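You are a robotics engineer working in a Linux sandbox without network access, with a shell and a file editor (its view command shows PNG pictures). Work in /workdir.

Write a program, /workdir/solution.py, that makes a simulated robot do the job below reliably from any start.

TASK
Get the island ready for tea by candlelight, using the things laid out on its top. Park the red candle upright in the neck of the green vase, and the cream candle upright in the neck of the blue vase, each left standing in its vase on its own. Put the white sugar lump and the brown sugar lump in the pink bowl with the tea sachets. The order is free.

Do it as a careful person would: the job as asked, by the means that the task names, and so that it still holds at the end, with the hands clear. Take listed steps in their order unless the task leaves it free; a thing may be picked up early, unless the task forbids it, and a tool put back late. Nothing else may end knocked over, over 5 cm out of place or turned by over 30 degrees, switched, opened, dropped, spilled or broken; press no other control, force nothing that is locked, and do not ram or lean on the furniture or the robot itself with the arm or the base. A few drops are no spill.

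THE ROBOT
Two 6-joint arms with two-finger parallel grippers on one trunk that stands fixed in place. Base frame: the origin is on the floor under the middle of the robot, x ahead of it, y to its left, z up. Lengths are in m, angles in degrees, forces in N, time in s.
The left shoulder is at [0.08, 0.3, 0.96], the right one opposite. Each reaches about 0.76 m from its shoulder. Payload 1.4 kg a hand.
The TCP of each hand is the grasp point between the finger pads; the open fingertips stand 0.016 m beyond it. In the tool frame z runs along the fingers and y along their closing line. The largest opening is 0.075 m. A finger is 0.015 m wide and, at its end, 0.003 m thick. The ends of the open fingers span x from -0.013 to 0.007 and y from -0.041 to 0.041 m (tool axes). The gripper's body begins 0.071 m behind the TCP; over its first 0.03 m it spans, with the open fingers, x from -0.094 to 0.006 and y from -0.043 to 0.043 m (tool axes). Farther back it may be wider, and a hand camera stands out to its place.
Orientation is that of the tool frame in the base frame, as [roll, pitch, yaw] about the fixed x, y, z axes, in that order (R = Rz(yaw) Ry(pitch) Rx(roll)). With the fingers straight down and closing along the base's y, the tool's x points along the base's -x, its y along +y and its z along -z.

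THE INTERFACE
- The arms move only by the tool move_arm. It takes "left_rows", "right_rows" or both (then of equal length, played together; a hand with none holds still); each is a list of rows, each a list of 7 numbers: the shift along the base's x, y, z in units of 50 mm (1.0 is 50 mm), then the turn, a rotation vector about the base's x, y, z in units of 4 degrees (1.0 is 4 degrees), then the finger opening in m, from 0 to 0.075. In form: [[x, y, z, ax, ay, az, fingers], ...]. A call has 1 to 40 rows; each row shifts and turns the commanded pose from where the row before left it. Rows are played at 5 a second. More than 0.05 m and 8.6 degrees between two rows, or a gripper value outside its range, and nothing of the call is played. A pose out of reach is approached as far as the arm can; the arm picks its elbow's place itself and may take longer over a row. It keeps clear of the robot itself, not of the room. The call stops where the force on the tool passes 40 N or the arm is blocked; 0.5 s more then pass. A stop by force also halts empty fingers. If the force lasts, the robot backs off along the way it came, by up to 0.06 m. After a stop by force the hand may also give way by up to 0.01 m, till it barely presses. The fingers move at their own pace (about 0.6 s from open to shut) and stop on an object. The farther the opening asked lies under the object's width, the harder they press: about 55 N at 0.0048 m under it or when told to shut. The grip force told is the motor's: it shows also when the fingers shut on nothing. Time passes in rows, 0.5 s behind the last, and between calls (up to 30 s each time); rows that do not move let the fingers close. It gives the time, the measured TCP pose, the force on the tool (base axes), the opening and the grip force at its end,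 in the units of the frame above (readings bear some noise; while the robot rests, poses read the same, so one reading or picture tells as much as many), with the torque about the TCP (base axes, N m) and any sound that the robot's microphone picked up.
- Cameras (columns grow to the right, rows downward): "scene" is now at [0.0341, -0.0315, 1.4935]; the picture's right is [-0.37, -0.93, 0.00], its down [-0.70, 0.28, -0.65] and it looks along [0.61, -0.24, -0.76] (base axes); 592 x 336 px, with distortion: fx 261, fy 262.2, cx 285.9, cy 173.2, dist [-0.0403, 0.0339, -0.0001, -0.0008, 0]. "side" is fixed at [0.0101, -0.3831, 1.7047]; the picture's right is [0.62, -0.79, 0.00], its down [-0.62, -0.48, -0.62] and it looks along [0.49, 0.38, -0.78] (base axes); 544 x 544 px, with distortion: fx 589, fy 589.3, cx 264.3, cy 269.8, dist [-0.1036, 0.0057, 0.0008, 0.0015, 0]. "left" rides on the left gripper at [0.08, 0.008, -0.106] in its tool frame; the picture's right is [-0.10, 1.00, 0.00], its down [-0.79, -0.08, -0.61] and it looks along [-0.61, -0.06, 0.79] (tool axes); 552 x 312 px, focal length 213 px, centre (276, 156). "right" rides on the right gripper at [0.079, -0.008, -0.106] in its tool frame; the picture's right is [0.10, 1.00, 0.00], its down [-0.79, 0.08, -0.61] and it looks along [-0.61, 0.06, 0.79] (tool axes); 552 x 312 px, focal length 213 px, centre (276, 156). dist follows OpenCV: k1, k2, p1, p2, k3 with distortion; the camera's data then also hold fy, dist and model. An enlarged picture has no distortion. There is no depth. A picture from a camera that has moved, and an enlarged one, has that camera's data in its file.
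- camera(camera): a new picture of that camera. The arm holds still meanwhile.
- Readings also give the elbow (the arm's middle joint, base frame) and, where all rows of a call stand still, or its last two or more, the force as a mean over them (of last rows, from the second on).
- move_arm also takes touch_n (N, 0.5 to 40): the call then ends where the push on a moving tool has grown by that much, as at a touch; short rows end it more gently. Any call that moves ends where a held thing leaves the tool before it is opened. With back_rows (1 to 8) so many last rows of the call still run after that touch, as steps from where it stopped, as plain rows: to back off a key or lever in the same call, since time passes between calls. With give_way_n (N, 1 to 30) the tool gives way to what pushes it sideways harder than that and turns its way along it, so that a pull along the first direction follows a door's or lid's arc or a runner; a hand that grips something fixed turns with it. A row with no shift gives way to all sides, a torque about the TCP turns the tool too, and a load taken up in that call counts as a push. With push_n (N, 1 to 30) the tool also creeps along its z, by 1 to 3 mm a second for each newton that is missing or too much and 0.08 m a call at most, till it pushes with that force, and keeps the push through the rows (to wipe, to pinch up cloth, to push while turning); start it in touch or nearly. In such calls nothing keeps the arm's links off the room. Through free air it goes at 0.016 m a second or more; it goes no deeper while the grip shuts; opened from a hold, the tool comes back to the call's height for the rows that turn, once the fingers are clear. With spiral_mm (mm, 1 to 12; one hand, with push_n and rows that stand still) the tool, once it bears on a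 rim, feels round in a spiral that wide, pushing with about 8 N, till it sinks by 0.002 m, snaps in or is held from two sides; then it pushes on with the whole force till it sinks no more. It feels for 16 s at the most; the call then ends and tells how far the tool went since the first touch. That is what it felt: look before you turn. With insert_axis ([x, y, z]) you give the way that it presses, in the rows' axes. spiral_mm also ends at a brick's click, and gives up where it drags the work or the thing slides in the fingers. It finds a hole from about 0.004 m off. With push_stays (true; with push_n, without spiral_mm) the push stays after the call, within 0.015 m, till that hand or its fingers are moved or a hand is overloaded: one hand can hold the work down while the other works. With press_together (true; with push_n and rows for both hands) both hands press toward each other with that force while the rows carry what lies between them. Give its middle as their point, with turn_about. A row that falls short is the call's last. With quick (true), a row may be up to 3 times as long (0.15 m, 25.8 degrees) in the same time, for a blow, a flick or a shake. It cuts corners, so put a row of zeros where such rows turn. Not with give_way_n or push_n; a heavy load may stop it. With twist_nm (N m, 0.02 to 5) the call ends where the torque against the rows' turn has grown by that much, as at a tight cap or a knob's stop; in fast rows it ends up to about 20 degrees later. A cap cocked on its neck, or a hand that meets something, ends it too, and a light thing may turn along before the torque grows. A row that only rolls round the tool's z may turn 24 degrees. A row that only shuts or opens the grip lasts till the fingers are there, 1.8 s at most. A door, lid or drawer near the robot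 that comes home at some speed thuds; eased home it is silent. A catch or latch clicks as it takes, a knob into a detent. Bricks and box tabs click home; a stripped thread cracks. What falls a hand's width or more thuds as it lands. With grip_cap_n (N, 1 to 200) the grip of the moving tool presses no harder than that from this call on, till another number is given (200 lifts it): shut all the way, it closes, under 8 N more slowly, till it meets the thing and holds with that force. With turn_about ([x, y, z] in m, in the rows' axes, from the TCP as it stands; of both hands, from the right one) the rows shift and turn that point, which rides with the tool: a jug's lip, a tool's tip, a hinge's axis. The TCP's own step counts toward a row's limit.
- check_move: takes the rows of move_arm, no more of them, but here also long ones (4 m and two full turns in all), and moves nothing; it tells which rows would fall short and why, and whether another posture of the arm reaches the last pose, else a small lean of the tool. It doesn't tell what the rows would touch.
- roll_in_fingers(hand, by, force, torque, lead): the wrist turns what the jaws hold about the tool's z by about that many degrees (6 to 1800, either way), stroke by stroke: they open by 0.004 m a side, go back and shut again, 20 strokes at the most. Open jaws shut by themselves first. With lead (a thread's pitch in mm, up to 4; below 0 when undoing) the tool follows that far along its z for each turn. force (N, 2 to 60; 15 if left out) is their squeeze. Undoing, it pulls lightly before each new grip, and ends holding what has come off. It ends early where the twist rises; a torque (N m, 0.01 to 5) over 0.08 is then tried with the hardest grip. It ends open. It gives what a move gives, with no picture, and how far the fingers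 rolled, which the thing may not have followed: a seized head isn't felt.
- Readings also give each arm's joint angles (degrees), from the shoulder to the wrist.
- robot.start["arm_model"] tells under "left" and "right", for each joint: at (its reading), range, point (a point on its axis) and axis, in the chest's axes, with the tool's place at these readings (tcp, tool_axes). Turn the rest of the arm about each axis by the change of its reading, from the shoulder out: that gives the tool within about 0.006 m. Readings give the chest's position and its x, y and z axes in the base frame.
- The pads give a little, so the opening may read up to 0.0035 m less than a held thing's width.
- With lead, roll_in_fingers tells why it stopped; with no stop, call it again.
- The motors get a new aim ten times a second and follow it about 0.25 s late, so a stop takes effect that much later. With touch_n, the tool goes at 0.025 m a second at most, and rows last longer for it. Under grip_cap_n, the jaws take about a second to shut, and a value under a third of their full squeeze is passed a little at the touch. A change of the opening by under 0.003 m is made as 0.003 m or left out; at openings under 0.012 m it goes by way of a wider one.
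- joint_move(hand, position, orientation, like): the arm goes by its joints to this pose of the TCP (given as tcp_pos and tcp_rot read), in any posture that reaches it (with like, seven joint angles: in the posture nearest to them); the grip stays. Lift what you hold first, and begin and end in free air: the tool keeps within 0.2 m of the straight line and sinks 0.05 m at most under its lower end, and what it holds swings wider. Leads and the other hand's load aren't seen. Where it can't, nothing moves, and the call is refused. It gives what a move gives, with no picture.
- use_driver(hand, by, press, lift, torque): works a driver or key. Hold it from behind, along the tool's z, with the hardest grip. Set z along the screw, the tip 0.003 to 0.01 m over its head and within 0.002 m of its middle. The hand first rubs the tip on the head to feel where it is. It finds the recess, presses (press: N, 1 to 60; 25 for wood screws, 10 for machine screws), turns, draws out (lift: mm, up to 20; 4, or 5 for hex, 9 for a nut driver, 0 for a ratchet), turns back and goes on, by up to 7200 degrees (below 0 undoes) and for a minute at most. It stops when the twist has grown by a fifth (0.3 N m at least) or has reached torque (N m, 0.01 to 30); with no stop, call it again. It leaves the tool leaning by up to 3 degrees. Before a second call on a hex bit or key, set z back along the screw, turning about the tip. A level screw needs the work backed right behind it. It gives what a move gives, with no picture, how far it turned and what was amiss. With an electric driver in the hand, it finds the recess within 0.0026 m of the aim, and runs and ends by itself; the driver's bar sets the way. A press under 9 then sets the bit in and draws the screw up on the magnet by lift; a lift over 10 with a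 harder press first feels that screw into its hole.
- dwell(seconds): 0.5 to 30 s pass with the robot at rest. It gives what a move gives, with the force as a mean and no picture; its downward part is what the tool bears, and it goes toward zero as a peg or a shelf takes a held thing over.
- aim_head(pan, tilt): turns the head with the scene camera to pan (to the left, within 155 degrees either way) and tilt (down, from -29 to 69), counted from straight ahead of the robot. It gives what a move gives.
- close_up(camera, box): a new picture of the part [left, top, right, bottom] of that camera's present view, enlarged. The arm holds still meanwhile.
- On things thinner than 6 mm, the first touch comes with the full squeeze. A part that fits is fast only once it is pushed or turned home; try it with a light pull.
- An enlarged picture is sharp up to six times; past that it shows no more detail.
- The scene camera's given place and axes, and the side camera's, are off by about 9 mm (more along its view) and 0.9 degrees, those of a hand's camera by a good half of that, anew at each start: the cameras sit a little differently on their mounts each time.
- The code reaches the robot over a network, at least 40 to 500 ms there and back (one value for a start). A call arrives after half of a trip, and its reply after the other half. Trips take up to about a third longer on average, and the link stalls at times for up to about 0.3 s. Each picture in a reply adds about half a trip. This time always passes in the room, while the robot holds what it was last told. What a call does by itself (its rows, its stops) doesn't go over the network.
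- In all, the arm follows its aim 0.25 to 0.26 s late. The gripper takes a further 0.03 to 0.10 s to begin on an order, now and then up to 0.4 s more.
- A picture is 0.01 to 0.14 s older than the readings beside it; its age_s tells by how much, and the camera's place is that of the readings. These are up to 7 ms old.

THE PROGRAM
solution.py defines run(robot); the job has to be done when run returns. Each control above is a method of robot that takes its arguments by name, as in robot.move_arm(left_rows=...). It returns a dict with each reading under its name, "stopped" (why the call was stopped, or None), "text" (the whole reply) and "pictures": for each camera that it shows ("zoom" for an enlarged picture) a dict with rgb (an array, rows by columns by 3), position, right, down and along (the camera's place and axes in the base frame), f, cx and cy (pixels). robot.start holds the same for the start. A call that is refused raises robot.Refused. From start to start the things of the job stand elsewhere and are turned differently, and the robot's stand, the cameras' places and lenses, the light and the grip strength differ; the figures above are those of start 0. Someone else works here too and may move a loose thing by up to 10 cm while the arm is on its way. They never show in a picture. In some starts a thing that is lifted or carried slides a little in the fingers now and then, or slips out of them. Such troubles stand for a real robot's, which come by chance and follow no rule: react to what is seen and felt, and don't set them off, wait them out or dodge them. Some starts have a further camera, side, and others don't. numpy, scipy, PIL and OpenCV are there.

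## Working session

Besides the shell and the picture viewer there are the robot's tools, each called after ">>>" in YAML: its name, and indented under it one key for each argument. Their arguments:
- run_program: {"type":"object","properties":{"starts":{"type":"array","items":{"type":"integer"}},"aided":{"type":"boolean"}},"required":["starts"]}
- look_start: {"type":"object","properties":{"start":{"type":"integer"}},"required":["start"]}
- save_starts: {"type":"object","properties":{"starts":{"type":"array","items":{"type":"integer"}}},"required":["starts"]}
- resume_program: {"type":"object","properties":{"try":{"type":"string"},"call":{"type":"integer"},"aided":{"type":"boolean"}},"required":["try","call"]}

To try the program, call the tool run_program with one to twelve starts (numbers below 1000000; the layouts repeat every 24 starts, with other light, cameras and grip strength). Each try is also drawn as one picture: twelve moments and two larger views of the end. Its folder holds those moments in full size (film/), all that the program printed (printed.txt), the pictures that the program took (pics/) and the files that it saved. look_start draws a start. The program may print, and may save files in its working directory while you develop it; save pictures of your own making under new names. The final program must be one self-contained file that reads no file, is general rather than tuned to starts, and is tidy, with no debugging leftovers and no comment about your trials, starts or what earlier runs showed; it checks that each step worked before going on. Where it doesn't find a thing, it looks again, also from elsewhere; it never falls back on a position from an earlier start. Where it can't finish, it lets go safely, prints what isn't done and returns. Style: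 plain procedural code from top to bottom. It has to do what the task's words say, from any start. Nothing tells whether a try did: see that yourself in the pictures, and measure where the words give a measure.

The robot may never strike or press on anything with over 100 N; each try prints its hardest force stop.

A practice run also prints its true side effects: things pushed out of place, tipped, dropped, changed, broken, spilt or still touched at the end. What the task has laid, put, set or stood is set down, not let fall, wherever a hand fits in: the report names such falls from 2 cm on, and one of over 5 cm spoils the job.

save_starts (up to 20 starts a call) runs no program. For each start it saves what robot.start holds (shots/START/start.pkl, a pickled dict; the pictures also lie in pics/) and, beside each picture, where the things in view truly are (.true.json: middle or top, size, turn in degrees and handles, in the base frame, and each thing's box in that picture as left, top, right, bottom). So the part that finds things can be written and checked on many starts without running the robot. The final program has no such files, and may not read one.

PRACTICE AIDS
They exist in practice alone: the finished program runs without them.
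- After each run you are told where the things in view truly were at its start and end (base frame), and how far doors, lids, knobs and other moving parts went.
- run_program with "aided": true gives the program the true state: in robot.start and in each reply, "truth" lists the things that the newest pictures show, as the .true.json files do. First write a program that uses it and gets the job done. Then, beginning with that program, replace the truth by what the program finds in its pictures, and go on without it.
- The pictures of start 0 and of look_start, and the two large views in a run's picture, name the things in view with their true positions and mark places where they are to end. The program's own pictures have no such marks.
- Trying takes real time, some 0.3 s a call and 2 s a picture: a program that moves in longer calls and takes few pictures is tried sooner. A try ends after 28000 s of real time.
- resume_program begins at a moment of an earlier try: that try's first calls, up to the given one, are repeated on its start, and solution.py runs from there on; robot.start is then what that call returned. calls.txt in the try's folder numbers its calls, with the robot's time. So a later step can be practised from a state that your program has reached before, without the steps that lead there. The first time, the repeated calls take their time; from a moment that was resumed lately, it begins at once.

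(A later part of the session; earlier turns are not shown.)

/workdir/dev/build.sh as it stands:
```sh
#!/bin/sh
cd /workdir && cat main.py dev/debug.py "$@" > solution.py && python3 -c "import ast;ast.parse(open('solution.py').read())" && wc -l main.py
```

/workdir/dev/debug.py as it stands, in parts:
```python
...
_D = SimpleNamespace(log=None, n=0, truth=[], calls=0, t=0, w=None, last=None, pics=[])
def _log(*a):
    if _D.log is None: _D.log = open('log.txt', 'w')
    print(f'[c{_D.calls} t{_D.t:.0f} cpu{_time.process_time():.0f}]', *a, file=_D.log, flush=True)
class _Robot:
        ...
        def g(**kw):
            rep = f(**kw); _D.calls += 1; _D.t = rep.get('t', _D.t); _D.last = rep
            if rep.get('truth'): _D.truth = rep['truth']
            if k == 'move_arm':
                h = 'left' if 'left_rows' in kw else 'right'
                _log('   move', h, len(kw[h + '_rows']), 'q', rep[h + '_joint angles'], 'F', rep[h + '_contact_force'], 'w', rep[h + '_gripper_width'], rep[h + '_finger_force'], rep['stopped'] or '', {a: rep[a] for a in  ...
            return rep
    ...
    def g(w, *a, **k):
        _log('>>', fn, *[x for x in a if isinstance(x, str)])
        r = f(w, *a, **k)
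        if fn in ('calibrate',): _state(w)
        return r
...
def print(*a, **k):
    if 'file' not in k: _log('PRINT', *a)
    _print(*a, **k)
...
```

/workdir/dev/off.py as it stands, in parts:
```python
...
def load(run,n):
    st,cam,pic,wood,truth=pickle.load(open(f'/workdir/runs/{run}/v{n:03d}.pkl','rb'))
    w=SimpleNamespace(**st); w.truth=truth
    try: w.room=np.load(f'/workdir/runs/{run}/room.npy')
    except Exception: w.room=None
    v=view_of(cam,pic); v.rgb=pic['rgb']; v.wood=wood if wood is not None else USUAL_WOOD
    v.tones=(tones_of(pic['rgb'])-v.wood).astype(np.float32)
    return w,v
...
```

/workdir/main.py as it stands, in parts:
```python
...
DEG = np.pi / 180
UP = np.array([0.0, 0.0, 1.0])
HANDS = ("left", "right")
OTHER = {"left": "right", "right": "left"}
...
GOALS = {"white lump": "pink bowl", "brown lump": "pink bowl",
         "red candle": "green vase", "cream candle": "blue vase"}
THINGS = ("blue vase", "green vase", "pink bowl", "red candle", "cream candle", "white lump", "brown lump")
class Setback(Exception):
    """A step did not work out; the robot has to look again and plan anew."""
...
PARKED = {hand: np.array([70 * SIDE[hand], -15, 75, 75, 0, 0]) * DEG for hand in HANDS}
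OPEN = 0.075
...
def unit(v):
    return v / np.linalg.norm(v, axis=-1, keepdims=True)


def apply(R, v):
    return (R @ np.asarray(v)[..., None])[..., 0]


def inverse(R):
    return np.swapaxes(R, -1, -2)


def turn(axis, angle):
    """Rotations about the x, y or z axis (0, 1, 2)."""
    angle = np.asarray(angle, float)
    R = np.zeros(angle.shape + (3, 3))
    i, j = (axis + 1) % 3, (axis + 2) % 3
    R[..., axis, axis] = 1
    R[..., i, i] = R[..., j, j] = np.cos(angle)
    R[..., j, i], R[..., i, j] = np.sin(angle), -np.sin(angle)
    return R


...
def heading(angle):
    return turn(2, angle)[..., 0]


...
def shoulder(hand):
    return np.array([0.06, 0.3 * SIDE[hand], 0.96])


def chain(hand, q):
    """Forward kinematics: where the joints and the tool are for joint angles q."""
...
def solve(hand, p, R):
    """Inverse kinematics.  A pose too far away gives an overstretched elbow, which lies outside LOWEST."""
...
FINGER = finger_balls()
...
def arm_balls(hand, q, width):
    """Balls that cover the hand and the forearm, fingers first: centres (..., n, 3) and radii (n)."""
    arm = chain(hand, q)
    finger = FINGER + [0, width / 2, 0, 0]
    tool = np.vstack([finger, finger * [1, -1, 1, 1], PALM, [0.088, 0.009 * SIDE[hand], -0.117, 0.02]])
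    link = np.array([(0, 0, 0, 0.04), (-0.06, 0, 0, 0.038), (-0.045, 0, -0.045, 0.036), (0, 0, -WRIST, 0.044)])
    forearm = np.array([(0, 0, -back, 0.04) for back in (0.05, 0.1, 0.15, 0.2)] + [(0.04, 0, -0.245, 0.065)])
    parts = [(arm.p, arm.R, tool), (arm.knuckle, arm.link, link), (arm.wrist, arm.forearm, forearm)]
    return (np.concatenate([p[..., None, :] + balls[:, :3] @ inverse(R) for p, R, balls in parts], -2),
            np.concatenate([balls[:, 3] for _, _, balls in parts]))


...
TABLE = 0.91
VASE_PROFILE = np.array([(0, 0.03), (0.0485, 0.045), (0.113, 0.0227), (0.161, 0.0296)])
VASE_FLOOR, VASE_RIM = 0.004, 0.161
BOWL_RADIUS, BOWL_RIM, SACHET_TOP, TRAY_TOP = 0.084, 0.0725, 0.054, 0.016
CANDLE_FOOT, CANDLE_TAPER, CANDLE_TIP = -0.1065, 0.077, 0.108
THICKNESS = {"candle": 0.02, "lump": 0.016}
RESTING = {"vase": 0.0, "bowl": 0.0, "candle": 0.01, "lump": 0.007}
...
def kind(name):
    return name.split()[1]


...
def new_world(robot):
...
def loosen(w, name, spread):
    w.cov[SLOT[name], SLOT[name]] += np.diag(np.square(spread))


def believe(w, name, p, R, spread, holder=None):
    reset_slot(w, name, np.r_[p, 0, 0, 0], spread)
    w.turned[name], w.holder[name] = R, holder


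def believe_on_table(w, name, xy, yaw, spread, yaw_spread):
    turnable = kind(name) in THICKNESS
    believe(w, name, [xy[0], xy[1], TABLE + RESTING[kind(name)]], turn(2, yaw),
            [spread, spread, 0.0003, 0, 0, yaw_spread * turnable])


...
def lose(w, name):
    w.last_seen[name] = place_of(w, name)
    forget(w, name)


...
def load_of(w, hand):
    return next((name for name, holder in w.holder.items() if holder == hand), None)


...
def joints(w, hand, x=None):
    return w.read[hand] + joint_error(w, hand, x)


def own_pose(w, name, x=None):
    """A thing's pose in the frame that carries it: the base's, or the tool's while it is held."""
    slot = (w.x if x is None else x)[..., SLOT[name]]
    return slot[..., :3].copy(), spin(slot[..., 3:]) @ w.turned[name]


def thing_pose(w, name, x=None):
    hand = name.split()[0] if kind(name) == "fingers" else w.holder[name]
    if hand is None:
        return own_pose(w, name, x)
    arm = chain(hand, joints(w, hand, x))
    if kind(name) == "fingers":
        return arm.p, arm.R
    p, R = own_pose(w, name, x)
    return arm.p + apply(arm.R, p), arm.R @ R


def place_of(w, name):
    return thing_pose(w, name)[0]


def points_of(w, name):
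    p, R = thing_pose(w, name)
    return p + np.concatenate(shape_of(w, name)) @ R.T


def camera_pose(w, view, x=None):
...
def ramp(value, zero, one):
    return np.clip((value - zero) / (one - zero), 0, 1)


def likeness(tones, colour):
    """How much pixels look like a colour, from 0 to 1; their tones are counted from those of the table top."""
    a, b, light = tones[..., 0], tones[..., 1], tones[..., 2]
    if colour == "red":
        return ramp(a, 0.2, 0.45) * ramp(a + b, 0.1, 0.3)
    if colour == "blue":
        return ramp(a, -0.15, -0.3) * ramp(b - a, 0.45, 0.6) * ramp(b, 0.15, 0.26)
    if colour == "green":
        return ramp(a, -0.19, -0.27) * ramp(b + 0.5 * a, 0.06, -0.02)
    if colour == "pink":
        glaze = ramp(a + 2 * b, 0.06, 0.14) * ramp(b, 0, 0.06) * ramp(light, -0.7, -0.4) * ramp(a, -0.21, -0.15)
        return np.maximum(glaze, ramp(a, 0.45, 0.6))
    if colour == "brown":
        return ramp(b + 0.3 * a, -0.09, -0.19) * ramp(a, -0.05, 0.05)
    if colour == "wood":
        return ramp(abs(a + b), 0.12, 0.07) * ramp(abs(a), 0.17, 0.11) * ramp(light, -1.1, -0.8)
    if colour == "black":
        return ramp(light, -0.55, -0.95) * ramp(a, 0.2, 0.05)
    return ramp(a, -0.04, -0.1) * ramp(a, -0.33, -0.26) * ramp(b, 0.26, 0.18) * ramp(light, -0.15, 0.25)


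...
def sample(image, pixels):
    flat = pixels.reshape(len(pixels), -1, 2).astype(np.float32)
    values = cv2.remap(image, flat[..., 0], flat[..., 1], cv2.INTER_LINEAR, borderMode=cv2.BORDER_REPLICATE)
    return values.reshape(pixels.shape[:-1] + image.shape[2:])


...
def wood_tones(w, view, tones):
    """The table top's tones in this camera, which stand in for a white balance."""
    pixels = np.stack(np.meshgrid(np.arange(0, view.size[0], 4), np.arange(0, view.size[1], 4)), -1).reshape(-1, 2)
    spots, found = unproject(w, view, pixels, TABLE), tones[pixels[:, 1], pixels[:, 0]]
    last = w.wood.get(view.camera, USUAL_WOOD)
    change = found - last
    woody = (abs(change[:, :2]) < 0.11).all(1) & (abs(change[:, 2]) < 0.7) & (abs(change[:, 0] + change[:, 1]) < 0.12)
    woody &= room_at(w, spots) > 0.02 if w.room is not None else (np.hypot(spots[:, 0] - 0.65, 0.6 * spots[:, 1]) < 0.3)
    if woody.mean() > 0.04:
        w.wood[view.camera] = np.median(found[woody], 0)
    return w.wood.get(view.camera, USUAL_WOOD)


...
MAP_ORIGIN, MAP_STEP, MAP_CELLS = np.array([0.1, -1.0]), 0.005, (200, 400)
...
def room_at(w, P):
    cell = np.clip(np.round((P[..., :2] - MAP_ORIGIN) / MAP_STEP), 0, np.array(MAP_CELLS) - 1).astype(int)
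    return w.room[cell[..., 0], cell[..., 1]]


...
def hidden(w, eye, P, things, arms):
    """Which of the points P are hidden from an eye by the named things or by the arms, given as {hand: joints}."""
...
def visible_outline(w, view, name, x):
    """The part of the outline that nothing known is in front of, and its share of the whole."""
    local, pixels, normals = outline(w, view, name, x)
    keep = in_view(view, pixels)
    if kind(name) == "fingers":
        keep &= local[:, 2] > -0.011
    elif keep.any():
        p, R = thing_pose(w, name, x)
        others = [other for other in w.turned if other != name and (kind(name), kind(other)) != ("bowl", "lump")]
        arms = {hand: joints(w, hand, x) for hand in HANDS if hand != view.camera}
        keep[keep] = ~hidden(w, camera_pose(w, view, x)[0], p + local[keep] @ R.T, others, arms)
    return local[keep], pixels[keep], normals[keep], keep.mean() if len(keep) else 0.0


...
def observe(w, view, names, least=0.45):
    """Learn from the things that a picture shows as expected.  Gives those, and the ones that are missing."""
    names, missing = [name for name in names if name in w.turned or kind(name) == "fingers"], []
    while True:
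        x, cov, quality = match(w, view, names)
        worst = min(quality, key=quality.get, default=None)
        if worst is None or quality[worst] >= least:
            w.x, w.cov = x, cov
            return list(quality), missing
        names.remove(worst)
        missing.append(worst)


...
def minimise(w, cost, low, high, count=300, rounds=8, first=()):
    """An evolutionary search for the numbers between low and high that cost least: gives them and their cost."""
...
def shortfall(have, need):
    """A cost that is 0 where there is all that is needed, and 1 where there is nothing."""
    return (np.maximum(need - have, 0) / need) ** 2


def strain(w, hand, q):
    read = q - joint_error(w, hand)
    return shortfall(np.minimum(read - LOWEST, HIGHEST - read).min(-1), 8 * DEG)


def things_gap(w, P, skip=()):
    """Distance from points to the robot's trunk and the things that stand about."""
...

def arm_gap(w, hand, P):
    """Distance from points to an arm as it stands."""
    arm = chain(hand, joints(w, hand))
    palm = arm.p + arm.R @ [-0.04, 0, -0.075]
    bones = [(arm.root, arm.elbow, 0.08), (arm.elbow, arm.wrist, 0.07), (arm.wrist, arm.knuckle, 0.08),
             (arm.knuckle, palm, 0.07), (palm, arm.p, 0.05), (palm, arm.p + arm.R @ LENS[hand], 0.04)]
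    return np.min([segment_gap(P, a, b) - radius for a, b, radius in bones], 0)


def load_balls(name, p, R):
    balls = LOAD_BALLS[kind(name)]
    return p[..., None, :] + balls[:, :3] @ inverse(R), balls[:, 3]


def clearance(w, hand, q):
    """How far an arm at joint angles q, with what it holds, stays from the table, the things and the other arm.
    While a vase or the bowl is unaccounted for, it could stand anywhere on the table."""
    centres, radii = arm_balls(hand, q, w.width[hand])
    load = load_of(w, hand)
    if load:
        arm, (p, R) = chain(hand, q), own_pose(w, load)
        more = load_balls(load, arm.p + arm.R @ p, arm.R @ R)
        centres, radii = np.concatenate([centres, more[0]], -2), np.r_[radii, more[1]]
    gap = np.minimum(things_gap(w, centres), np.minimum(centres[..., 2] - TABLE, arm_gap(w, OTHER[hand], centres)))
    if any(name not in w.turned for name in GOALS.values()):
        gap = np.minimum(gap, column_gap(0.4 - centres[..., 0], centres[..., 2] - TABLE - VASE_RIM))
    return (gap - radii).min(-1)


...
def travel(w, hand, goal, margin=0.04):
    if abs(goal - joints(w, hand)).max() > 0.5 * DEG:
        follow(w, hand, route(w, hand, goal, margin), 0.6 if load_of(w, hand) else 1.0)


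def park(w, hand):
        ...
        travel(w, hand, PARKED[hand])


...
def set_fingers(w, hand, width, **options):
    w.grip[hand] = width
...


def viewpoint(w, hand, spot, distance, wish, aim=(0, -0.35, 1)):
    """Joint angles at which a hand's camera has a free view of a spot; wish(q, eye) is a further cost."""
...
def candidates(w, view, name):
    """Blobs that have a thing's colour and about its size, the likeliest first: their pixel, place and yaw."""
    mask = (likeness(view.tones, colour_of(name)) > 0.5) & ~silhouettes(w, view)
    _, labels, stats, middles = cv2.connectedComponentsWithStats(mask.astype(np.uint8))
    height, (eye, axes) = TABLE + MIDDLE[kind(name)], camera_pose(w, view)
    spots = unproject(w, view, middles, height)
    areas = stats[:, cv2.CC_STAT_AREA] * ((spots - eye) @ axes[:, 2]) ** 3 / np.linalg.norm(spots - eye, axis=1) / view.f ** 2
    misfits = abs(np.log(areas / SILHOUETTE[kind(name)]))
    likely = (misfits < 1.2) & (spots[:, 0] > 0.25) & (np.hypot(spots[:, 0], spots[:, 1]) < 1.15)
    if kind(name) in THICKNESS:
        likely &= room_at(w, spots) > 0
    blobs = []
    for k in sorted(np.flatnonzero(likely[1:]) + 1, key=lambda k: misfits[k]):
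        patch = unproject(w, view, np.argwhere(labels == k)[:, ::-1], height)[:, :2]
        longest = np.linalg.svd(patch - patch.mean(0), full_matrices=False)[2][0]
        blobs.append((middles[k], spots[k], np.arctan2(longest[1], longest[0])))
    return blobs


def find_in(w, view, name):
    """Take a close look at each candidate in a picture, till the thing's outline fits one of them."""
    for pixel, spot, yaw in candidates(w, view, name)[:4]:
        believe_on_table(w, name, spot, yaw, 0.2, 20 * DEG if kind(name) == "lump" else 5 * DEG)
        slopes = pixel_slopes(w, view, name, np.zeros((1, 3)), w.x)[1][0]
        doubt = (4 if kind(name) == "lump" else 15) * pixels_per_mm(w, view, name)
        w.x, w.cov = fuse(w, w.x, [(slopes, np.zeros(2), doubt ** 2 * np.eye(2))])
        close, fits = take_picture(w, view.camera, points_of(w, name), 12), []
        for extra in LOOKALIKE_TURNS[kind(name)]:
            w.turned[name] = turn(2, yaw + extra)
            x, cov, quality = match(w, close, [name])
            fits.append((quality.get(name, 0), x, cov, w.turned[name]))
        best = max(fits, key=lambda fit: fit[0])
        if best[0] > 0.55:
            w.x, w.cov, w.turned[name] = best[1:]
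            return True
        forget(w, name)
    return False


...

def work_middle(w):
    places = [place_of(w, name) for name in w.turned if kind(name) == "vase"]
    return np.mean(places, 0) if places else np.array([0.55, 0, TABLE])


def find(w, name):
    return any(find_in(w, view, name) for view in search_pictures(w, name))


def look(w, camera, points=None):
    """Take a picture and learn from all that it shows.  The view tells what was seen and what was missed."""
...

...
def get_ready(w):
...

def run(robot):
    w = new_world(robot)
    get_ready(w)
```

View /tmp/v/a.png

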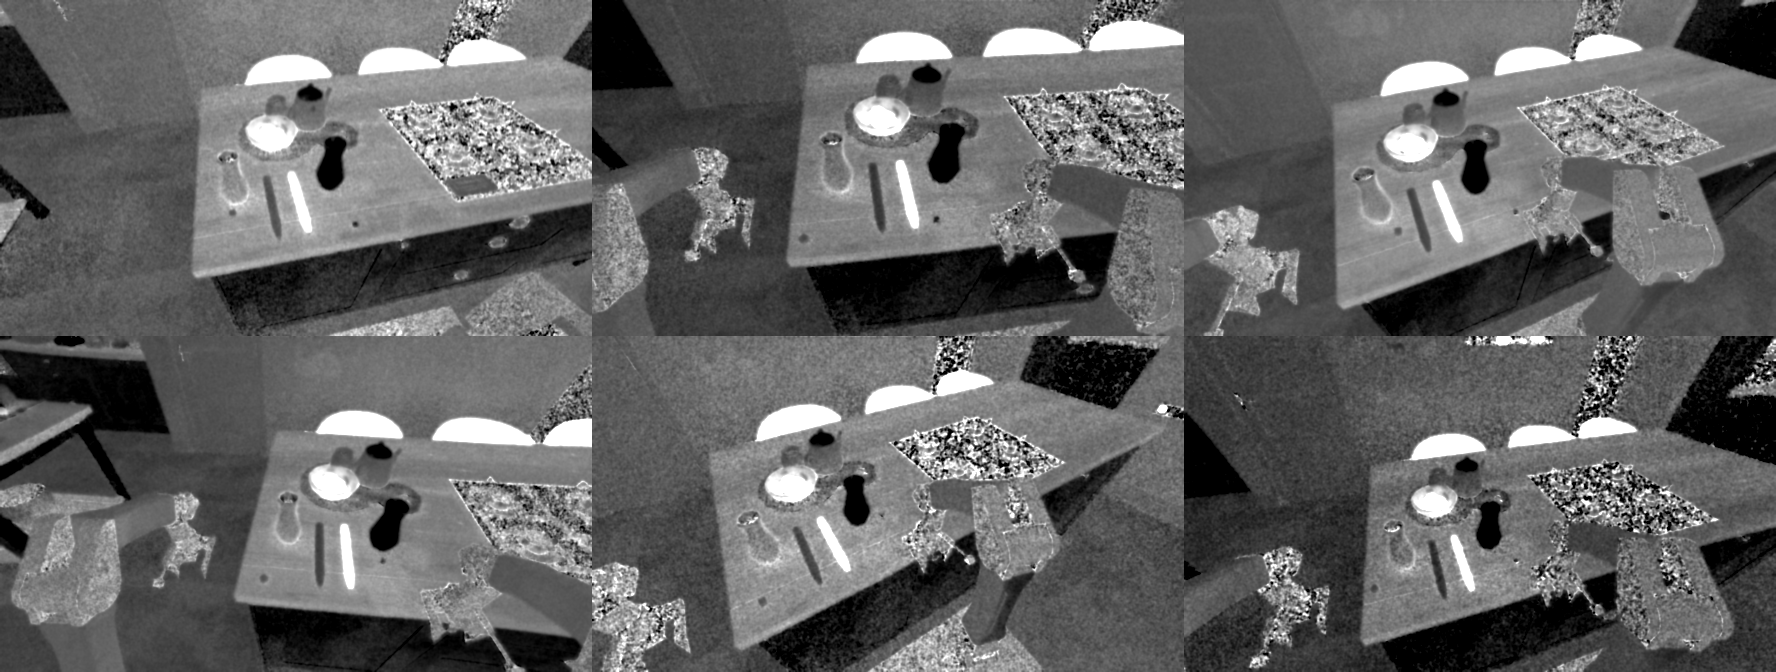

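```bash
cd /workdir && python3 - <<'E'
s=open('main.py').read()
def rep(a,b,n=1):
    global s
    assert s.count(a)>=1,a
    s=s.replace(a,b)
rep("return ramp(abs(a + b), 0.12, 0.07) * ramp(abs(a), 0.17, 0.11) * ramp(light, -1.1, -0.8)",
    "return ramp(a + b, -0.075, -0.02) * ramp(abs(a), 0.17, 0.11) * ramp(light, -1.1, -0.8)")
rep("woody &= room_at(w, spots) > 0.02 if w.room is not None else (np.hypot(spots[:, 0] - 0.65, 0.6 * spots[:, 1]) < 0.3)\n    if woody.mean() > 0.04:",
    "woody &= np.linalg.norm(spots - work_middle(w), axis=1) < 0.22 if w.room is None else room_at(w, spots) > 0.02\n    if woody.mean() > 0.02:")
old=s[s.index('def work_middle(w):'):s.index('def find(w, name):')]
s=s.replace(old,'')
rep('def points_of(w, name):',old+'def points_of(w, name):')
rep('''        keep[keep] = ~hidden(w, camera_pose(w, view, x)[0], p + local[keep] @ R.T, others, arms)
''','''        keep &= (likeness(sample(view.tones, pixels[:, None])[:, 0], "black") < 0.8) | (view.camera == "scene")
        keep[keep] = ~hidden(w, camera_pose(w, view, x)[0], p + local[keep] @ R.T, others, arms)
''')
rep('''        names.remove(worst)
        missing.append(worst)''','''        names.remove(worst)
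        if visible_outline(w, view, worst, w.x)[3] > 0.45:
            missing.append(worst)''')
rep("if best[0] > 0.55:","if best[0] > 0.68:")
rep("    for k in sorted(np.flatnonzero(likely[1:]) + 1, key=lambda k: misfits[k]):",
    "    misfits += 4 * np.linalg.norm(spots - w.last_seen.get(name, work_middle(w)), axis=1)\n    for k in sorted(np.flatnonzero(likely[1:]) + 1, key=lambda k: misfits[k]):")
rep('''def turn(axis, angle):''','''def compose(outer, inner):
    """Poses are pairs of a place and a rotation."""
    return outer[0] + apply(outer[1], inner[0]), outer[1] @ inner[1]


def reverse(pose):
    return -apply(inverse(pose[1]), pose[0]), inverse(pose[1])


def turn(axis, angle):''')
rep('''def own_pose(w, name, x=None):''','''def tool_pose(w, hand, x=None):
    arm = chain(hand, joints(w, hand, x))
    return arm.p, arm.R


def own_pose(w, name, x=None):''')
old=s[s.index('def thing_pose(w, name, x=None):'):s.index('def place_of(w, name):')]
rep(old,'''def thing_pose(w, name, x=None):
    if kind(name) == "fingers":
        return tool_pose(w, name.split()[0], x)
    return compose(tool_pose(w, w.holder[name], x), own_pose(w, name, x)) if w.holder[name] else own_pose(w, name, x)


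''')
rep('''def arm_gap(w, hand, P):
    """Distance from points to an arm as it stands."""
    arm = chain(hand, joints(w, hand))
''','''def arm_gap(w, hand, P, q=None):
    """Distance from points to an arm, as it stands or at joint angles q."""
    arm = chain(hand, joints(w, hand) if q is None else q)
''')
rep('''        arm, (p, R) = chain(hand, q), own_pose(w, load)
        more = load_balls(load, arm.p + arm.R @ p, arm.R @ R)
''','''        arm = chain(hand, q)
        more = load_balls(load, *compose((arm.p, arm.R), own_pose(w, load)))
''')
s=s[:s.index('def run(robot):')]
s+='''def review(w):
    """Check with the head that the things are where they were, and give up those that are not."""
    loose = [name for name in w.turned if w.holder[name] is None]
    missed = look(w, "scene", np.vstack([points_of(w, name) for name in loose]) if loose else None).missed
    gone = [name for name in missed if name in loose and name not in w.placed
            and name in look(w, "scene", points_of(w, name)).missed]
    for name in gone:
        lose(w, name)
    if gone:
        raise Setback("the " + " and the ".join(gone) + " moved")


# ---------------------------------------------------------------- planning
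# A grip is the tool's pose in the frame of the thing that it holds.  Costs are 0 where there is room
# all round and about 1 at a touch or at a joint's limit.

AFFORDABLE = 0.6
SPREAD = {"lump": 0.038, "candle": 0.044}
NEAR_WICK = 0.068
NECK = VASE_PROFILE[2, 0]
HOVER = VASE_RIM + 0.025


def grips_of(name, sides, tilts, rolls, shifts):
    """Grips on a thing that lies on the table: from its sides, tilted, rolled and shifted along its x axis."""
    side, tilt, roll, shift = (a.ravel() for a in np.meshgrid(sides, tilts, rolls, shifts, indexing="ij"))
    R = turn(2, side * DEG) @ turn(0, roll * DEG) @ turn(1, (180 - tilt) * DEG)
    p = shift[:, None] * heading(0) - R @ [-0.001, 0, 0.01]
    corners = np.array([(x, y * SPREAD[kind(name)] / 2, 0.016) for x in (-0.005, 0.006) for y in (-1, 1)])
    p[:, 2] = 0.002 - RESTING[kind(name)] - (R[:, 2] @ corners.T).min(1)
    return SimpleNamespace(pose=(p, R), side=side, cost=0.15 * (tilt / 45) ** 2 + 0.15 * (roll / 8) ** 2)


def any_grips(name):
    if kind(name) == "lump":
        return grips_of(name, [0, 90, 180, 270], np.arange(-30, 51, 10), [-8, 0, 8], [0])
    grips = grips_of(name, [0, 180], np.arange(-30, 46, 7.5), [0], [-0.05, -0.025, 0, 0.025, 0.05])
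    grips.cost += 3 * abs(grips.pose[0][:, 0])
    return grips


def one_of(grips, k):
    return grips.pose[0][k], grips.pose[1][k]


def pose_cost(w, hand, pose, width, skip):
    q = solve(hand, *pose)
    cost = np.array(strain(w, hand, q))
    near, body = cost < 1, 2 * len(FINGER)
    centres, radii = arm_balls(hand, q[near], width)
    gap = things_gap(w, centres, skip)
    gap[:, body:] = np.minimum(gap[:, body:], centres[:, body:, 2] - TABLE)
    cost[~near] += 1
    cost[near] += shortfall(gap - radii, np.where(np.arange(len(radii)) < body, 0.013, 0.025)).max(-1)
    return cost


def above(pose, height):
    p, R = pose
    return p + height * unit(UP - R[..., 2]), R


def reach_cost(w, hand, name, tool):
    """The cost of coming down to a tool pose at which a thing is taken from the table or set on it."""
    return np.max([pose_cost(w, hand, above(tool, height), SPREAD[kind(name)], [name]) for height in (0, 0.03, 0.06)], 0)


def candle_pose(w, vase, way, height):
    """A candle's pose with its foot at some height in a vase.  The way in is a bearing, a lean that
    is taken back on the way down, and the height at which it is let go."""
    bearing, lean, last = np.moveaxis(way, -1, 0)
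    height = np.maximum(height, last)
    R = turn(2, bearing) @ turn(1, -np.pi / 2 - lean * ramp(height, 0.06, VASE_RIM))
    pivot = np.maximum(height, NECK)
    return place_of(w, vase) + pivot[..., None] * UP - (CANDLE_FOOT + pivot - height)[..., None] * R[..., 0], R


def leaving(pose):
    p, R = pose
    return p - 0.055 * R[..., 2] + 0.02 * UP, R


def bearing_to(w, hand, name):
    toward = place_of(w, name) - shoulder(hand)
    return np.arctan2(toward[1], toward[0])


def plan_vase(w, hand, name, grip):
    """The best way into the vase for a candle in some grip, and its cost."""
    vase, bearing = GOALS[name], bearing_to(w, hand, GOALS[name])

    def cost(way):
        tools = [compose(candle_pose(w, vase, way, height), grip) for height in (HOVER, 0.13, 0.07, 0)]
        costs = [pose_cost(w, hand, tool, 0.02, [name]) for tool in tools]
        costs += [pose_cost(w, hand, tool, OPEN, [name]) for tool in (tools[-1], leaving(tools[-1]))]
        return np.max(costs, 0) + 0.05 * (way[:, 0] - bearing) ** 2 + 4 * way[:, 1] ** 2 + 25 * (way[:, 2] - VASE_FLOOR)

    return minimise(w, cost, [bearing - 1, 0, VASE_FLOOR], [bearing + 1, 13 * DEG, VASE_FLOOR + 0.012], 45, 4)


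def bowl_pose(w, way, held_at, back=0.0):
    """The tool's pose that has a lump over a spot in the bowl, or some way back from there."""
    bearing, pitch, roll = np.moveaxis(way[..., 3:], -1, 0)
    R = turn(2, bearing) @ turn(1, np.pi / 2 + pitch) @ turn(2, roll)
    return place_of(w, "pink bowl") + way[..., :3] - R @ held_at + back * unit(UP - 0.6 * heading(bearing)), R


def plan_bowl(w, hand, name, held_at):
    """The best way to set a lump down in the bowl, and its cost."""
    bearing, low = bearing_to(w, hand, "pink bowl"), SACHET_TOP + 0.014
    others = [place_of(w, other) - place_of(w, "pink bowl") for other in w.placed if kind(other) == "lump"]

    def cost(way):
        costs = [pose_cost(w, hand, bowl_pose(w, way, held_at, back), 0.028, [name]) for back in (0, 0.025, 0.05)]
        total = np.max(costs, 0) + (np.hypot(way[:, 0], way[:, 1]) / 0.062) ** 4 + 0.3 * ((way[:, 2] - low) / 0.014) ** 2
        for other in others:
            total += shortfall(np.linalg.norm(way[:, :2] - other[:2], axis=1) - 0.012, 0.016)
        return total + 0.1 * way[:, 5] ** 2

    return minimise(w, cost, [-0.055, -0.055, low, bearing - 0.8, 0, -1.2],
                    [0.055, 0.055, low + 0.014, bearing + 0.8, 1.4, 1.2], 300, 10)


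def final_grips(w, name):
    """For each hand, the grips with which it can bring a thing to its goal, at the cost of doing so."""
    found = {}
    for hand in HANDS:
        if kind(name) == "lump":
            grips = any_grips(name)
            goal_cost = plan_bowl(w, hand, name, np.array([0, 0, 0.01]))[1] + 0 * grips.cost
        else:
            grips = grips_of(name, [0], np.arange(-10, 21, 5), [0], [NEAR_WICK])
            goal_cost = np.array([plan_vase(w, hand, name, one_of(grips, k))[1] for k in range(len(grips.cost))])
        good = goal_cost < AFFORDABLE
        if good.any():
            found[hand] = SimpleNamespace(pose=one_of(grips, good), cost=(grips.cost + goal_cost)[good])
    return found


def lying(name, spot):
    """The pose of a thing on the table at a spot: x, y and yaw."""
    return np.concatenate([spot[..., :2], 0 * spot[..., :1] + TABLE + RESTING[kind(name)]], -1), turn(2, spot[..., 2])


def plan_spot(w, hand, name, grip, finals):
    """The best spot to lay a thing down for one of the final grips, and its cost."""
    def cost(spot):
        p, R = lying(name, spot)
        centres, radii = load_balls(name, p, R)
        free = np.minimum(room_at(w, centres) - 0.025, things_gap(w, centres, [name])) - radii
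        total = 2 * shortfall(free.min(1), 0.045) + reach_cost(w, hand, name, compose((p, R), grip))
        near = total < 1.5
        onward = np.full(len(spot), 10.0)
        for other, grips in finals.items():
            tools = compose((p[near, None], R[near, None]), grips.pose)
            onward[near] = np.minimum(onward[near], (reach_cost(w, other, name, tools) + grips.cost).min(1))
        return total + onward

    return minimise(w, cost, [0.3, -0.7, -1.5 * np.pi], [0.75, 0.7, 1.5 * np.pi], 240 if kind(name) == "candle" else 75, 6)


def plan_pick(w, name):
    """The hand and the grip to take a thing with, for its goal or else for a better spot; None if there is none."""
    finals, pose, plans = final_grips(w, name), thing_pose(w, name), []
    for hand, grips in finals.items():
        reach = reach_cost(w, hand, name, compose(pose, grips.pose))
        plans += [(reach[k] + grips.cost[k], hand, one_of(grips, k)) for k in np.flatnonzero(reach < AFFORDABLE)]
    if finals and not any(plan[0] < AFFORDABLE for plan in plans):
        grips = any_grips(name)
        for hand in HANDS:
            costs = reach_cost(w, hand, name, compose(pose, grips.pose)) + grips.cost
            for side in set(grips.side):
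                k = np.argmin(costs + 100 * (grips.side != side))
                if costs[k] < 1.3 * AFFORDABLE:
                    plans.append((costs[k] + plan_spot(w, hand, name, one_of(grips, k), finals)[1] + 0.3, hand, one_of(grips, k)))
    best = min(plans, key=lambda plan: plan[0], default=None)
    return best[1:] if best and best[0] < 4 * AFFORDABLE else None


# ---------------------------------------------------------------- handling

def settle(w, hand, target, tolerance, lever=0.03):
    """Bring the tool to the pose that target() gives, making up for the give and the friction of the joints."""
    for _ in range(5):
        (p, R), (now_p, now_R) = target(), tool_pose(w, hand)
        miss = np.linalg.norm(p - now_p)
        if miss + lever * Rotation.from_matrix(R @ now_R.T).magnitude() < tolerance:
            return
        glide(w, hand, p, R, **({"touch_n": 14} if miss > 0.008 else {}))


def held_grip(w, name):
    return reverse(own_pose(w, name))


def check_load(w, hand, name):
    """See how a thing lies in the fingers, where it may have slid."""
    turnable = 6 * DEG if kind(name) == "candle" else 2 * DEG
    loosen(w, name, [0.005, 0, 0.003, 0, turnable, 0])
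    look(w, hand, points_of(w, name))


def let_go(w, hand, name, width):
    p, R = thing_pose(w, name)
    believe(w, name, p, R, [0.006] * 3 + [4 * DEG] * 3)
    set_fingers(w, hand, width)


def pick(w, hand, name, grip):
    def target(height):
        return lambda: above(compose(thing_pose(w, name), grip), height)

    set_fingers(w, hand, SPREAD[kind(name)])
    travel(w, hand, solve(hand, *target(0.06)()))
    review(w)
    look(w, hand)
    for height in (0.025, 0.01, 0):
        if name not in look(w, hand, np.vstack([points_of(w, name), points_of(w, hand + " fingers")])).seen:
            lose(w, name)
            raise Setback(f"the {name} is not where it was")
        if reach_cost(w, hand, name, target(0)()) > 1.5 * AFFORDABLE:
            raise Setback(f"the {name} needs another grip")
        settle(w, hand, target(height), 0.004 if height > 0.02 else 0.002)
    set_fingers(w, hand, 0.0)
    if abs(w.width[hand] - THICKNESS[kind(name)]) > 0.006:
        set_fingers(w, hand, SPREAD[kind(name)])
        lose(w, name)
        raise Setback(f"the fingers missed the {name}")
    p = compose(reverse(tool_pose(w, hand)), thing_pose(w, name))[0] * [1, 0, 1]
    believe(w, name, p, grip[1].T, [0.002, 0.0005, 0.002, DEG, 2 * DEG, DEG], hand)
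    p, R = tool_pose(w, hand)
    glide(w, hand, p + 0.05 * UP, R)


def set_down(w, hand, name):
    """Lay a held thing on the table, where it can be taken anew for its goal."""
    spot = plan_spot(w, hand, name, held_grip(w, name), final_grips(w, name))[0]

    def target(height):
        p, R = compose(lying(name, spot), held_grip(w, name))
        tips = p[2] + min(R[2] @ [x, 0, 0.016] for x in (-0.005, 0.006))
        return p + max(height, TABLE + 0.001 - tips) * UP, R

    travel(w, hand, solve(hand, *target(0.045)))
    review(w)
    check_load(w, hand, name)
    look(w, hand)
    settle(w, hand, lambda: target(0.01), 0.003, 0.1)
    look(w, "scene", points_of(w, name))
    settle(w, hand, lambda: target(-0.001), 0.002)
    let_go(w, hand, name, SPREAD[kind(name)])
    believe_on_table(w, name, place_of(w, name), spot[2], 0.006, 4 * DEG)
    glide(w, hand, *above(tool_pose(w, hand), 0.06))
    if name not in look(w, hand, points_of(w, name)).seen:
        lose(w, name)


def put_in_bowl(w, hand, name, way):
    def target(back):
        return lambda: bowl_pose(w, way, own_pose(w, name)[0], back)

    travel(w, hand, solve(hand, *target(0.05)()), 0.03)
    review(w)
    look(w, hand)
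    check_load(w, hand, name)
    settle(w, hand, target(0.015), 0.004)
    look(w, hand)
    look(w, "scene", points_of(w, "pink bowl"))
    settle(w, hand, target(0), 0.0025)
    retreat = target(0.05)()
    let_go(w, hand, name, 0.028)
    glide(w, hand, *retreat)
    w.placed.add(name)
    look(w, hand)
    park(w, hand)
    look(w, "scene", points_of(w, "pink bowl"))


def stand_in_vase(w, hand, name, way):
    """Lower a candle into its vase, step by step under the eyes of the head and of the other hand."""
    vase, watcher = GOALS[name], OTHER[hand]

    def target(height):
        return lambda: compose(candle_pose(w, vase, way, height), held_grip(w, name))

    def watch():
        points = np.vstack([points_of(w, name), points_of(w, vase)])
        seen = [look(w, camera, points).seen for camera in (watcher, "scene")]
        if not any(name in names and vase in names for names in seen):
            raise Setback(f"the {name} and the {vase} cannot be seen together")

    def from_the_side(q, eye):
        across = unit((eye - mouth) * [1, 1, 0]) @ unit((w.head.at - mouth) * [1, 1, 0])
        lowered = arm_gap(w, hand, chain(watcher, q).p, solve(hand, *target(0)()))
        return 0.5 * across ** 2 + 0.5 * unit(eye - mouth)[:, 2] ** 2 + 4 * shortfall(lowered, 0.12)

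    travel(w, hand, solve(hand, *target(HOVER + 0.01)()))
    review(w)
    mouth = place_of(w, vase) + (VASE_RIM + 0.02) * UP
    travel(w, watcher, viewpoint(w, watcher, mouth, 0.3, from_the_side, (0, -0.25, 1)), 0.06)
    look(w, watcher)
    check_load(w, hand, name)
    for height in (VASE_RIM + 0.012, 0.135, 0.09, 0.03, 0):
        watch()
        settle(w, hand, target(height), 0.004, 0.17)
    retreat = leaving(tool_pose(w, hand))
    let_go(w, hand, name, OPEN)
    glide(w, hand, *retreat)
    w.placed.add(name)
    watch()


def deliver(w, hand, name):
    check_load(w, hand, name)
    if kind(name) == "lump":
        way, cost = plan_bowl(w, hand, name, own_pose(w, name)[0])
    else:
        way, cost = plan_vase(w, hand, name, held_grip(w, name))
    if cost > 1.4 * AFFORDABLE:
        set_down(w, hand, name)
    elif kind(name) == "lump":
        put_in_bowl(w, hand, name, way)
    else:
        stand_in_vase(w, hand, name, way)


def fetch(w):
    """Pick up the first thing that can be brought nearer to its goal; tells whether there was one."""
    review(w)
    for name in GOALS:
        plan = name not in w.placed and name in w.turned and GOALS[name] in w.turned and plan_pick(w, name)
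        if plan:
            park(w, OTHER[plan[0]])
            pick(w, plan[0], name, plan[1])
            return True
    return False


def run(robot):
    w = new_world(robot)
    get_ready(w)
    for _ in range(30):
        try:
            for name in THINGS:
                if name not in w.turned:
                    find(w, name)
            busy = [hand for hand in HANDS if load_of(w, hand)]
            if busy:
                deliver(w, busy[0], load_of(w, busy[0]))
            elif not fetch(w):
                break
        except Setback as setback:
            print(setback)
    for hand in HANDS:
        park(w, hand)
    print("not done:", [name for name in GOALS if name not in w.placed])
'''
open('main.py','w').write(s)
E
cat >> dev/debug.py <<'E'
_settle, _glide, _plan_pick, _plan_bowl, _plan_vase, _plan_spot = settle, glide, plan_pick, plan_bowl, plan_vase, plan_spot
def glide(w, hand, p, R, **k):
    q0 = joints(w, hand); _glide(w, hand, p, R, **k); a = tool_pose(w, hand)
    _log('   glide asked', np.degrees(solve(hand, p, R) - q0), 'miss', (a[0] - p) * 1000, 'dq', np.degrees(joints(w, hand) - solve(hand, p, R)), k or '')
def plan_pick(w, name):
    t = _time.process_time(); _D.quiet = True; r = _plan_pick(w, name); _D.quiet = False
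    _log('plan_pick', name, r and (r[0], r[1][0] * 1000, 'tool z', r[1][1][:, 2] * 100, 'q', np.degrees(solve(r[0], *compose(thing_pose(w, name), r[1])))), f'cpu {_time.process_time() - t:.1f}')
    return r
_D.quiet = False
def plan_bowl(w, hand, name, *a):
    r = _plan_bowl(w, hand, name, *a); _log('  plan_bowl', hand, r[0][:3] * 1000, np.degrees(r[0][3:]), f'{r[1]:.2f}'); return r
def plan_vase(w, hand, name, *a):
    r = _plan_vase(w, hand, name, *a)
    if not _D.quiet or r[1] < AFFORDABLE: _log('  plan_vase', hand, np.degrees(r[0][:2]), f'{r[0][2]*1000:.0f} {r[1]:.2f}')
    return r
def plan_spot(w, hand, name, *a):
    r = _plan_spot(w, hand, name, *a); _log('  plan_spot', hand, r[0][:2] * 1000, f'{np.degrees(r[0][2]):.0f} {r[1]:.2f}'); return r
E
cat > dev/plantest.py <<'E'
"""plan offline on true layouts"""
from off import *
import json,time
def world(s):
    st=pickle.load(open(f'/workdir/shots/{s}/start.pkl','rb')); w=new_world(SimpleNamespace(start=st))
    L=s%24
    off={1:(0,-.2,0),2:(.05,.35,0),13:(.05,.35,0),15:(0,.05,0),20:(0,.05,0),22:(0,.05,0),23:(0,.05,0)}.get(L,(0,0,0))
    R=np.eye(3); t=np.array([off[0],off[1],0.]); a=0
    if L in(19,21): a=np.pi/4; R=turn(2,a); t=np.array([.502,.276,0])-R@[.55,.04,0]
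    for n,xy in {'blue vase':(.55,.04),'green vase':(.55,-.25),'pink bowl':(.768,-.105),'red candle':(.495,-.14),'cream candle':(.495,-.06)}.items():
        believe_on_table(w,n,R@[*xy,0]+t,np.pi+a,.001,.01)
    for th in json.load(open(f'/workdir/shots/{s}/pics/000_scene.true.json'))['things']:
        if 'lump' in th['name']: believe_on_table(w,'brown lump' if 'brown' in th['name'] else 'white lump',th['centre'],np.radians(th['yaw']),.001,.01)
    cells=np.stack(np.meshgrid(*map(np.arange,MAP_CELLS),indexing='ij'),-1)*MAP_STEP+MAP_ORIGIN
    c=(cells-t[:2])@R[:2,:2]
    w.room=np.maximum(0,np.min([c[...,0]-.33,.16-c[...,1],c[...,1]+.59,np.hypot(c[...,0]-.81,c[...,1]+.13)-.145],0))
    for h in HANDS: w.read[h]=PARKED[h].copy()
    return w
if __name__=='__main__':
  for s in map(int,sys.argv[1:]):
    w=world(s)
    for name in GOALS:
        t=time.time(); f=final_grips(w,name); r=plan_pick(w,name)
        print(s,name,{h:g.cost.min().round(2) for h,g in f.items()},end=' ')
        if r:
            tool=compose(thing_pose(w,name),r[1]); print(r[0],'shift %.3f'%r[1][0][0],'q',np.degrees(solve(r[0],*tool)).round(),'reach %.2f'%reach_cost(w,r[0],name,tool),end=' ')
            if kind(name)=='candle' or r[0] not in f:
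                sp,c=plan_spot(w,r[0],name,r[1],f); print('spot',sp[:2],round(np.degrees(sp[2])),'%.2f'%c,end=' ')
        print('%.1fs'%(time.time()-t))
        if name=='white lump':
            for h in f: way,c=plan_bowl(w,h,name,np.array([0,0,.01])); print('     bowl',h,(way[:3]*1000).round(),np.degrees(way[3:]).round(),round(c,2))
E
cd dev && python3 plantest.py 0 1 2 19 20
```

```text
0 white lump {'right': np.float64(0.07)} right shift 0.000 q [46. 44. 60. 46. 27. 38.] reach 0.02 0.6s
     bowl right [-13.  -7.  74.] [19. 23. -3.] 0.07
0 brown lump {'right': np.float64(0.07)} right shift -0.001 q [ -2.  12. 104.  65.   0.  92.] reach 0.00 0.6s
0 red candle {'left': np.float64(0.29), 'right': np.float64(0.06)} right shift 0.004 q [20. 40. 62. 64.  5. 20.] reach 0.00 spot [ 0.444 -0.42 ] 105 0.12 1.6s
0 cream candle {'left': np.float64(0.06), 'right': np.float64(0.06)} right shift 0.005 q [31. 42. 59. 59. 11. 29.] reach 0.00 spot [ 0.494 -0.406] 221 0.06 1.9s
1 white lump {'right': np.float64(0.06)} right shift -0.003 q [ 26.  34.  71.  65.  -2. -13.] reach 0.01 0.4s
     bowl right [-4. -3. 74.] [-9. 25.  0.] 0.06
1 brown lump {'right': np.float64(0.06)} right shift 0.003 q [-38.  37.  66.  67.  -1.  -5.] reach 0.02 0.4s
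1 red candle {'right': np.float64(0.06)} right shift 0.004 q [-5. 32. 74. 59. -1. -5.] reach 0.00 spot [ 0.449 -0.486] -257 0.10 1.2s
1 cream candle {'left': np.float64(0.1), 'right': np.float64(0.06)} right shift 0.004 q [ 5. 32. 74. 59.  1.  5.] reach 0.00 spot [ 0.45  -0.507] -260 0.16 1.5s
2 white lump {'left': np.float64(0.26)} left shift 0.003 q [ 5. 26. 83. 62.  5. 28.] reach 0.00 0.3s
     bowl left [-33.  -2.  76.] [ 2. 20.  3.] 0.26
2 brown lump {'left': np.float64(0.24)} left shift 0.000 q [-28.  26.  83.  51.  -5. -15.] reach 0.00 0.3s
2 red candle {'left': np.float64(0.06), 'right': np.float64(0.1)} left shift 0.005 q [-11.  39.  64.  55.  -4. -10.] reach 0.00 spot [0.495 0.127] 105 0.28 1.4s
2 cream candle {'left': np.float64(0.06)} left shift 0.005 q [-1. 36. 68. 53. -0. -1.] reach 0.00 spot [0.5   0.345] -118 0.67 1.0s
19 white lump {'left': np.float64(0.06)} left shift 0.003 q [-28.  30.  77.  63.   1.   6.] reach 0.00 0.4s
     bowl left [-7.  9. 73.] [-16.  23.  -0.] 0.06
19 brown lump {'left': np.float64(0.06)} right shift -0.001 q [24. 58. 42. 36. 27. 15.] reach 0.44 spot [0.395 0.225] -16 0.50 1.9s
19 red candle {'left': np.float64(0.12), 'right': np.float64(0.36)} right shift 0.033 q [36. 61. 33. 41. -6. -6.] reach 0.08 spot [0.428 0.258] -118 1.28 1.0s
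19 cream candle {'left': np.float64(0.06), 'right': np.float64(0.25)} left shift 0.007 q [-24.  40.  65.  60. -35. -64.] reach 0.00 spot [0.548 0.181] -141 0.76 1.5s
20 white lump {'right': np.float64(0.13)} right shift -0.000 q [ 51.  41.  68.  33.  -9. -11.] reach 0.00 0.6s
     bowl right [-22.  -7.  74.] [18. 21. -7.] 0.13
20 brown lump {'right': np.float64(0.13)} right shift -0.004 q [-14.  32.  86.  52. -28. 110.] reach 0.00 0.6s
20 red candle {'left': np.float64(0.15), 'right': np.float64(0.06)} right shift 0.005 q [27. 37. 67. 56. 10. 25.] reach 0.00 spot [ 0.422 -0.225] -95 0.06 2.1s
20 cream candle {'left': np.float64(0.06), 'right': np.float64(0.06)} right shift 0.006 q [37. 42. 60. 53. 18. 33.] reach 0.00 spot [ 0.455 -0.365] 113 0.06 1.9s
```

```bash
cd /workdir && python3 - <<'E'
s=open('main.py').read()
s=s.replace('''    cost[~near] += 1
''','''    cost += 1.0 * ~near + 0.02 * (q[..., 4:] ** 2).sum(-1)
''')
open('main.py','w').write(s)
E
dev/build.sh
```

```text
1322 main.py
```

>>> run_program:
  starts: [0]
  aided: true

```text
start 0: the program ran to its end; ended at 372 s after 242 calls; force stops 0; side effects: sugar lump is still touched; picture: runs/008_start0/film.png
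truly, at the start (base frame, m): dinner candle middle [0.495, -0.14, 0.92], turned -180.0 degrees; dinner candle middle [0.495, -0.06, 0.92], turned -180.0 degrees; vase top [0.55, 0.04, 0.914], turned -180.0 degrees; sugar lump middle [0.485, 0.054, 0.917], turned 90.0 degrees; tea bowl middle [0.768, -0.105, 0.955], turned 180.0 degrees; brown sugar lump middle [0.383, -0.27, 0.917], turned -94.0 degrees; vase middle [0.55, -0.25, 0.99], turned -180.0 degrees; vase middle [0.55, 0.04, 0.99], turned -180.0 degrees; near island cupboard door middle [0.375, -0.175, 0.508], turned to 0.0 degrees (shut 0.0, open 100.0)
truly, at the end (base frame, m): dinner candle middle [0.495, -0.14, 0.92], turned -180.0 degrees; dinner candle middle [0.495, -0.06, 0.92], turned -180.0 degrees; vase top [0.55, 0.04, 0.914], turned -180.0 degrees; sugar lump middle [0.735, -0.108, 1.03], turned 112.0 degrees; tea bowl middle [0.768, -0.105, 0.955], turned 180.0 degrees; brown sugar lump middle [0.383, -0.27, 0.917], turned -94.0 degrees; tea sachet middle [0.766, -0.112, 0.96], turned -153.0 degrees; tea sachet middle [0.778, -0.103, 0.965], turned -134.0 degrees; tea sachet middle [0.772, -0.106, 0.958], turned -125.0 degrees; tea sachet middle [0.766, -0.108, 0.95], turned -116.0 degrees; tea sachet middle [0.777, -0.099, 0.955], turned -143.0 degrees; tea sachet middle [0.77, -0.105, 0.947], turned -135.0 degrees; tea sachet middle [0.771, -0.1, 0.944], turned -150.0 degrees; round serving board middle [0.807, -0.208, 0.918], turned -104.0 degrees; little milk churn middle [0.915, -0.15, 0.968], turned -180.0 degrees; teapot lid middle [0.864, -0.265, 1.06], turned 180.0 degrees
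truly, parts that move: near island cupboard door turns from 0 (shut) to 100 (open) degrees: 0 at the start, 0 to 0 on the way, 0 at the end
now lies on the row's line, as far along as the tool got
the right arm was stopped: stopped in row 3 (right hand): the force on the tool changed by as much as was asked; the commanded pose now lies on the row's line, as far along as the tool got
the right arm was stopped: stopped in row 3 (right hand): the force on the tool changed by as much as was asked; the commanded pose now lies on the row's line, as far along as the tool got
the right arm was stopped: stopped in row 3 (right hand): the force on the tool changed by as much as was asked; the commanded pose now lies on the row's line, as far along as the tool got
the right arm was stopped: stopped in row 3 (right hand): the force on the tool changed by as much as was asked; the commanded pose now lies on the row's line, as far along as the tool got
the right arm cannot reach that far
the right arm was stopped: stopped in row 3 (right hand): the force on the tool changed by as much as was asked; the commanded pose now lies on the row's line, as far along as the tool got
the right arm was stopped: stopped in row 3 (right hand): the force on the tool changed by as much as was asked; the commanded pose now lies on the row's line, as far along as the tool got
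the right arm was stopped: stopped in row 3 (right hand): the force on the tool changed by as much as was asked; the commanded pose now lies on the row's line, as far along as the tool got
the right arm was stopped: stopped in row 3 (right hand): the force on the tool changed by as much as was asked; the commanded pose now lies on the row's line, as far along as the tool got
the right arm was stopped: stopped in row 3 (right hand): the force on the tool changed by as much as was asked; the commanded pose now lies on the row's line, as far along as the tool got
the right arm was stopped: stopped in row 3 (right hand): the force on the tool changed by as much as was asked; the commanded pose now lies on the row's line, as far along as the tool got
the right arm was stopped: stopped in row 3 (right hand): the force on the tool changed by as much as was asked; the commanded pose now lies on the row's line, as far along as the tool got
the right arm was stopped: stopped in row 3 (right hand): the force on the tool changed by as much as was asked; the commanded pose now lies on the row's line, as far along as the tool got
the right arm cannot reach that far
not done: ['white lump', 'brown lump', 'red candle', 'cream candle']
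calls 242 pics 149 t 371.3 cpu 58
```

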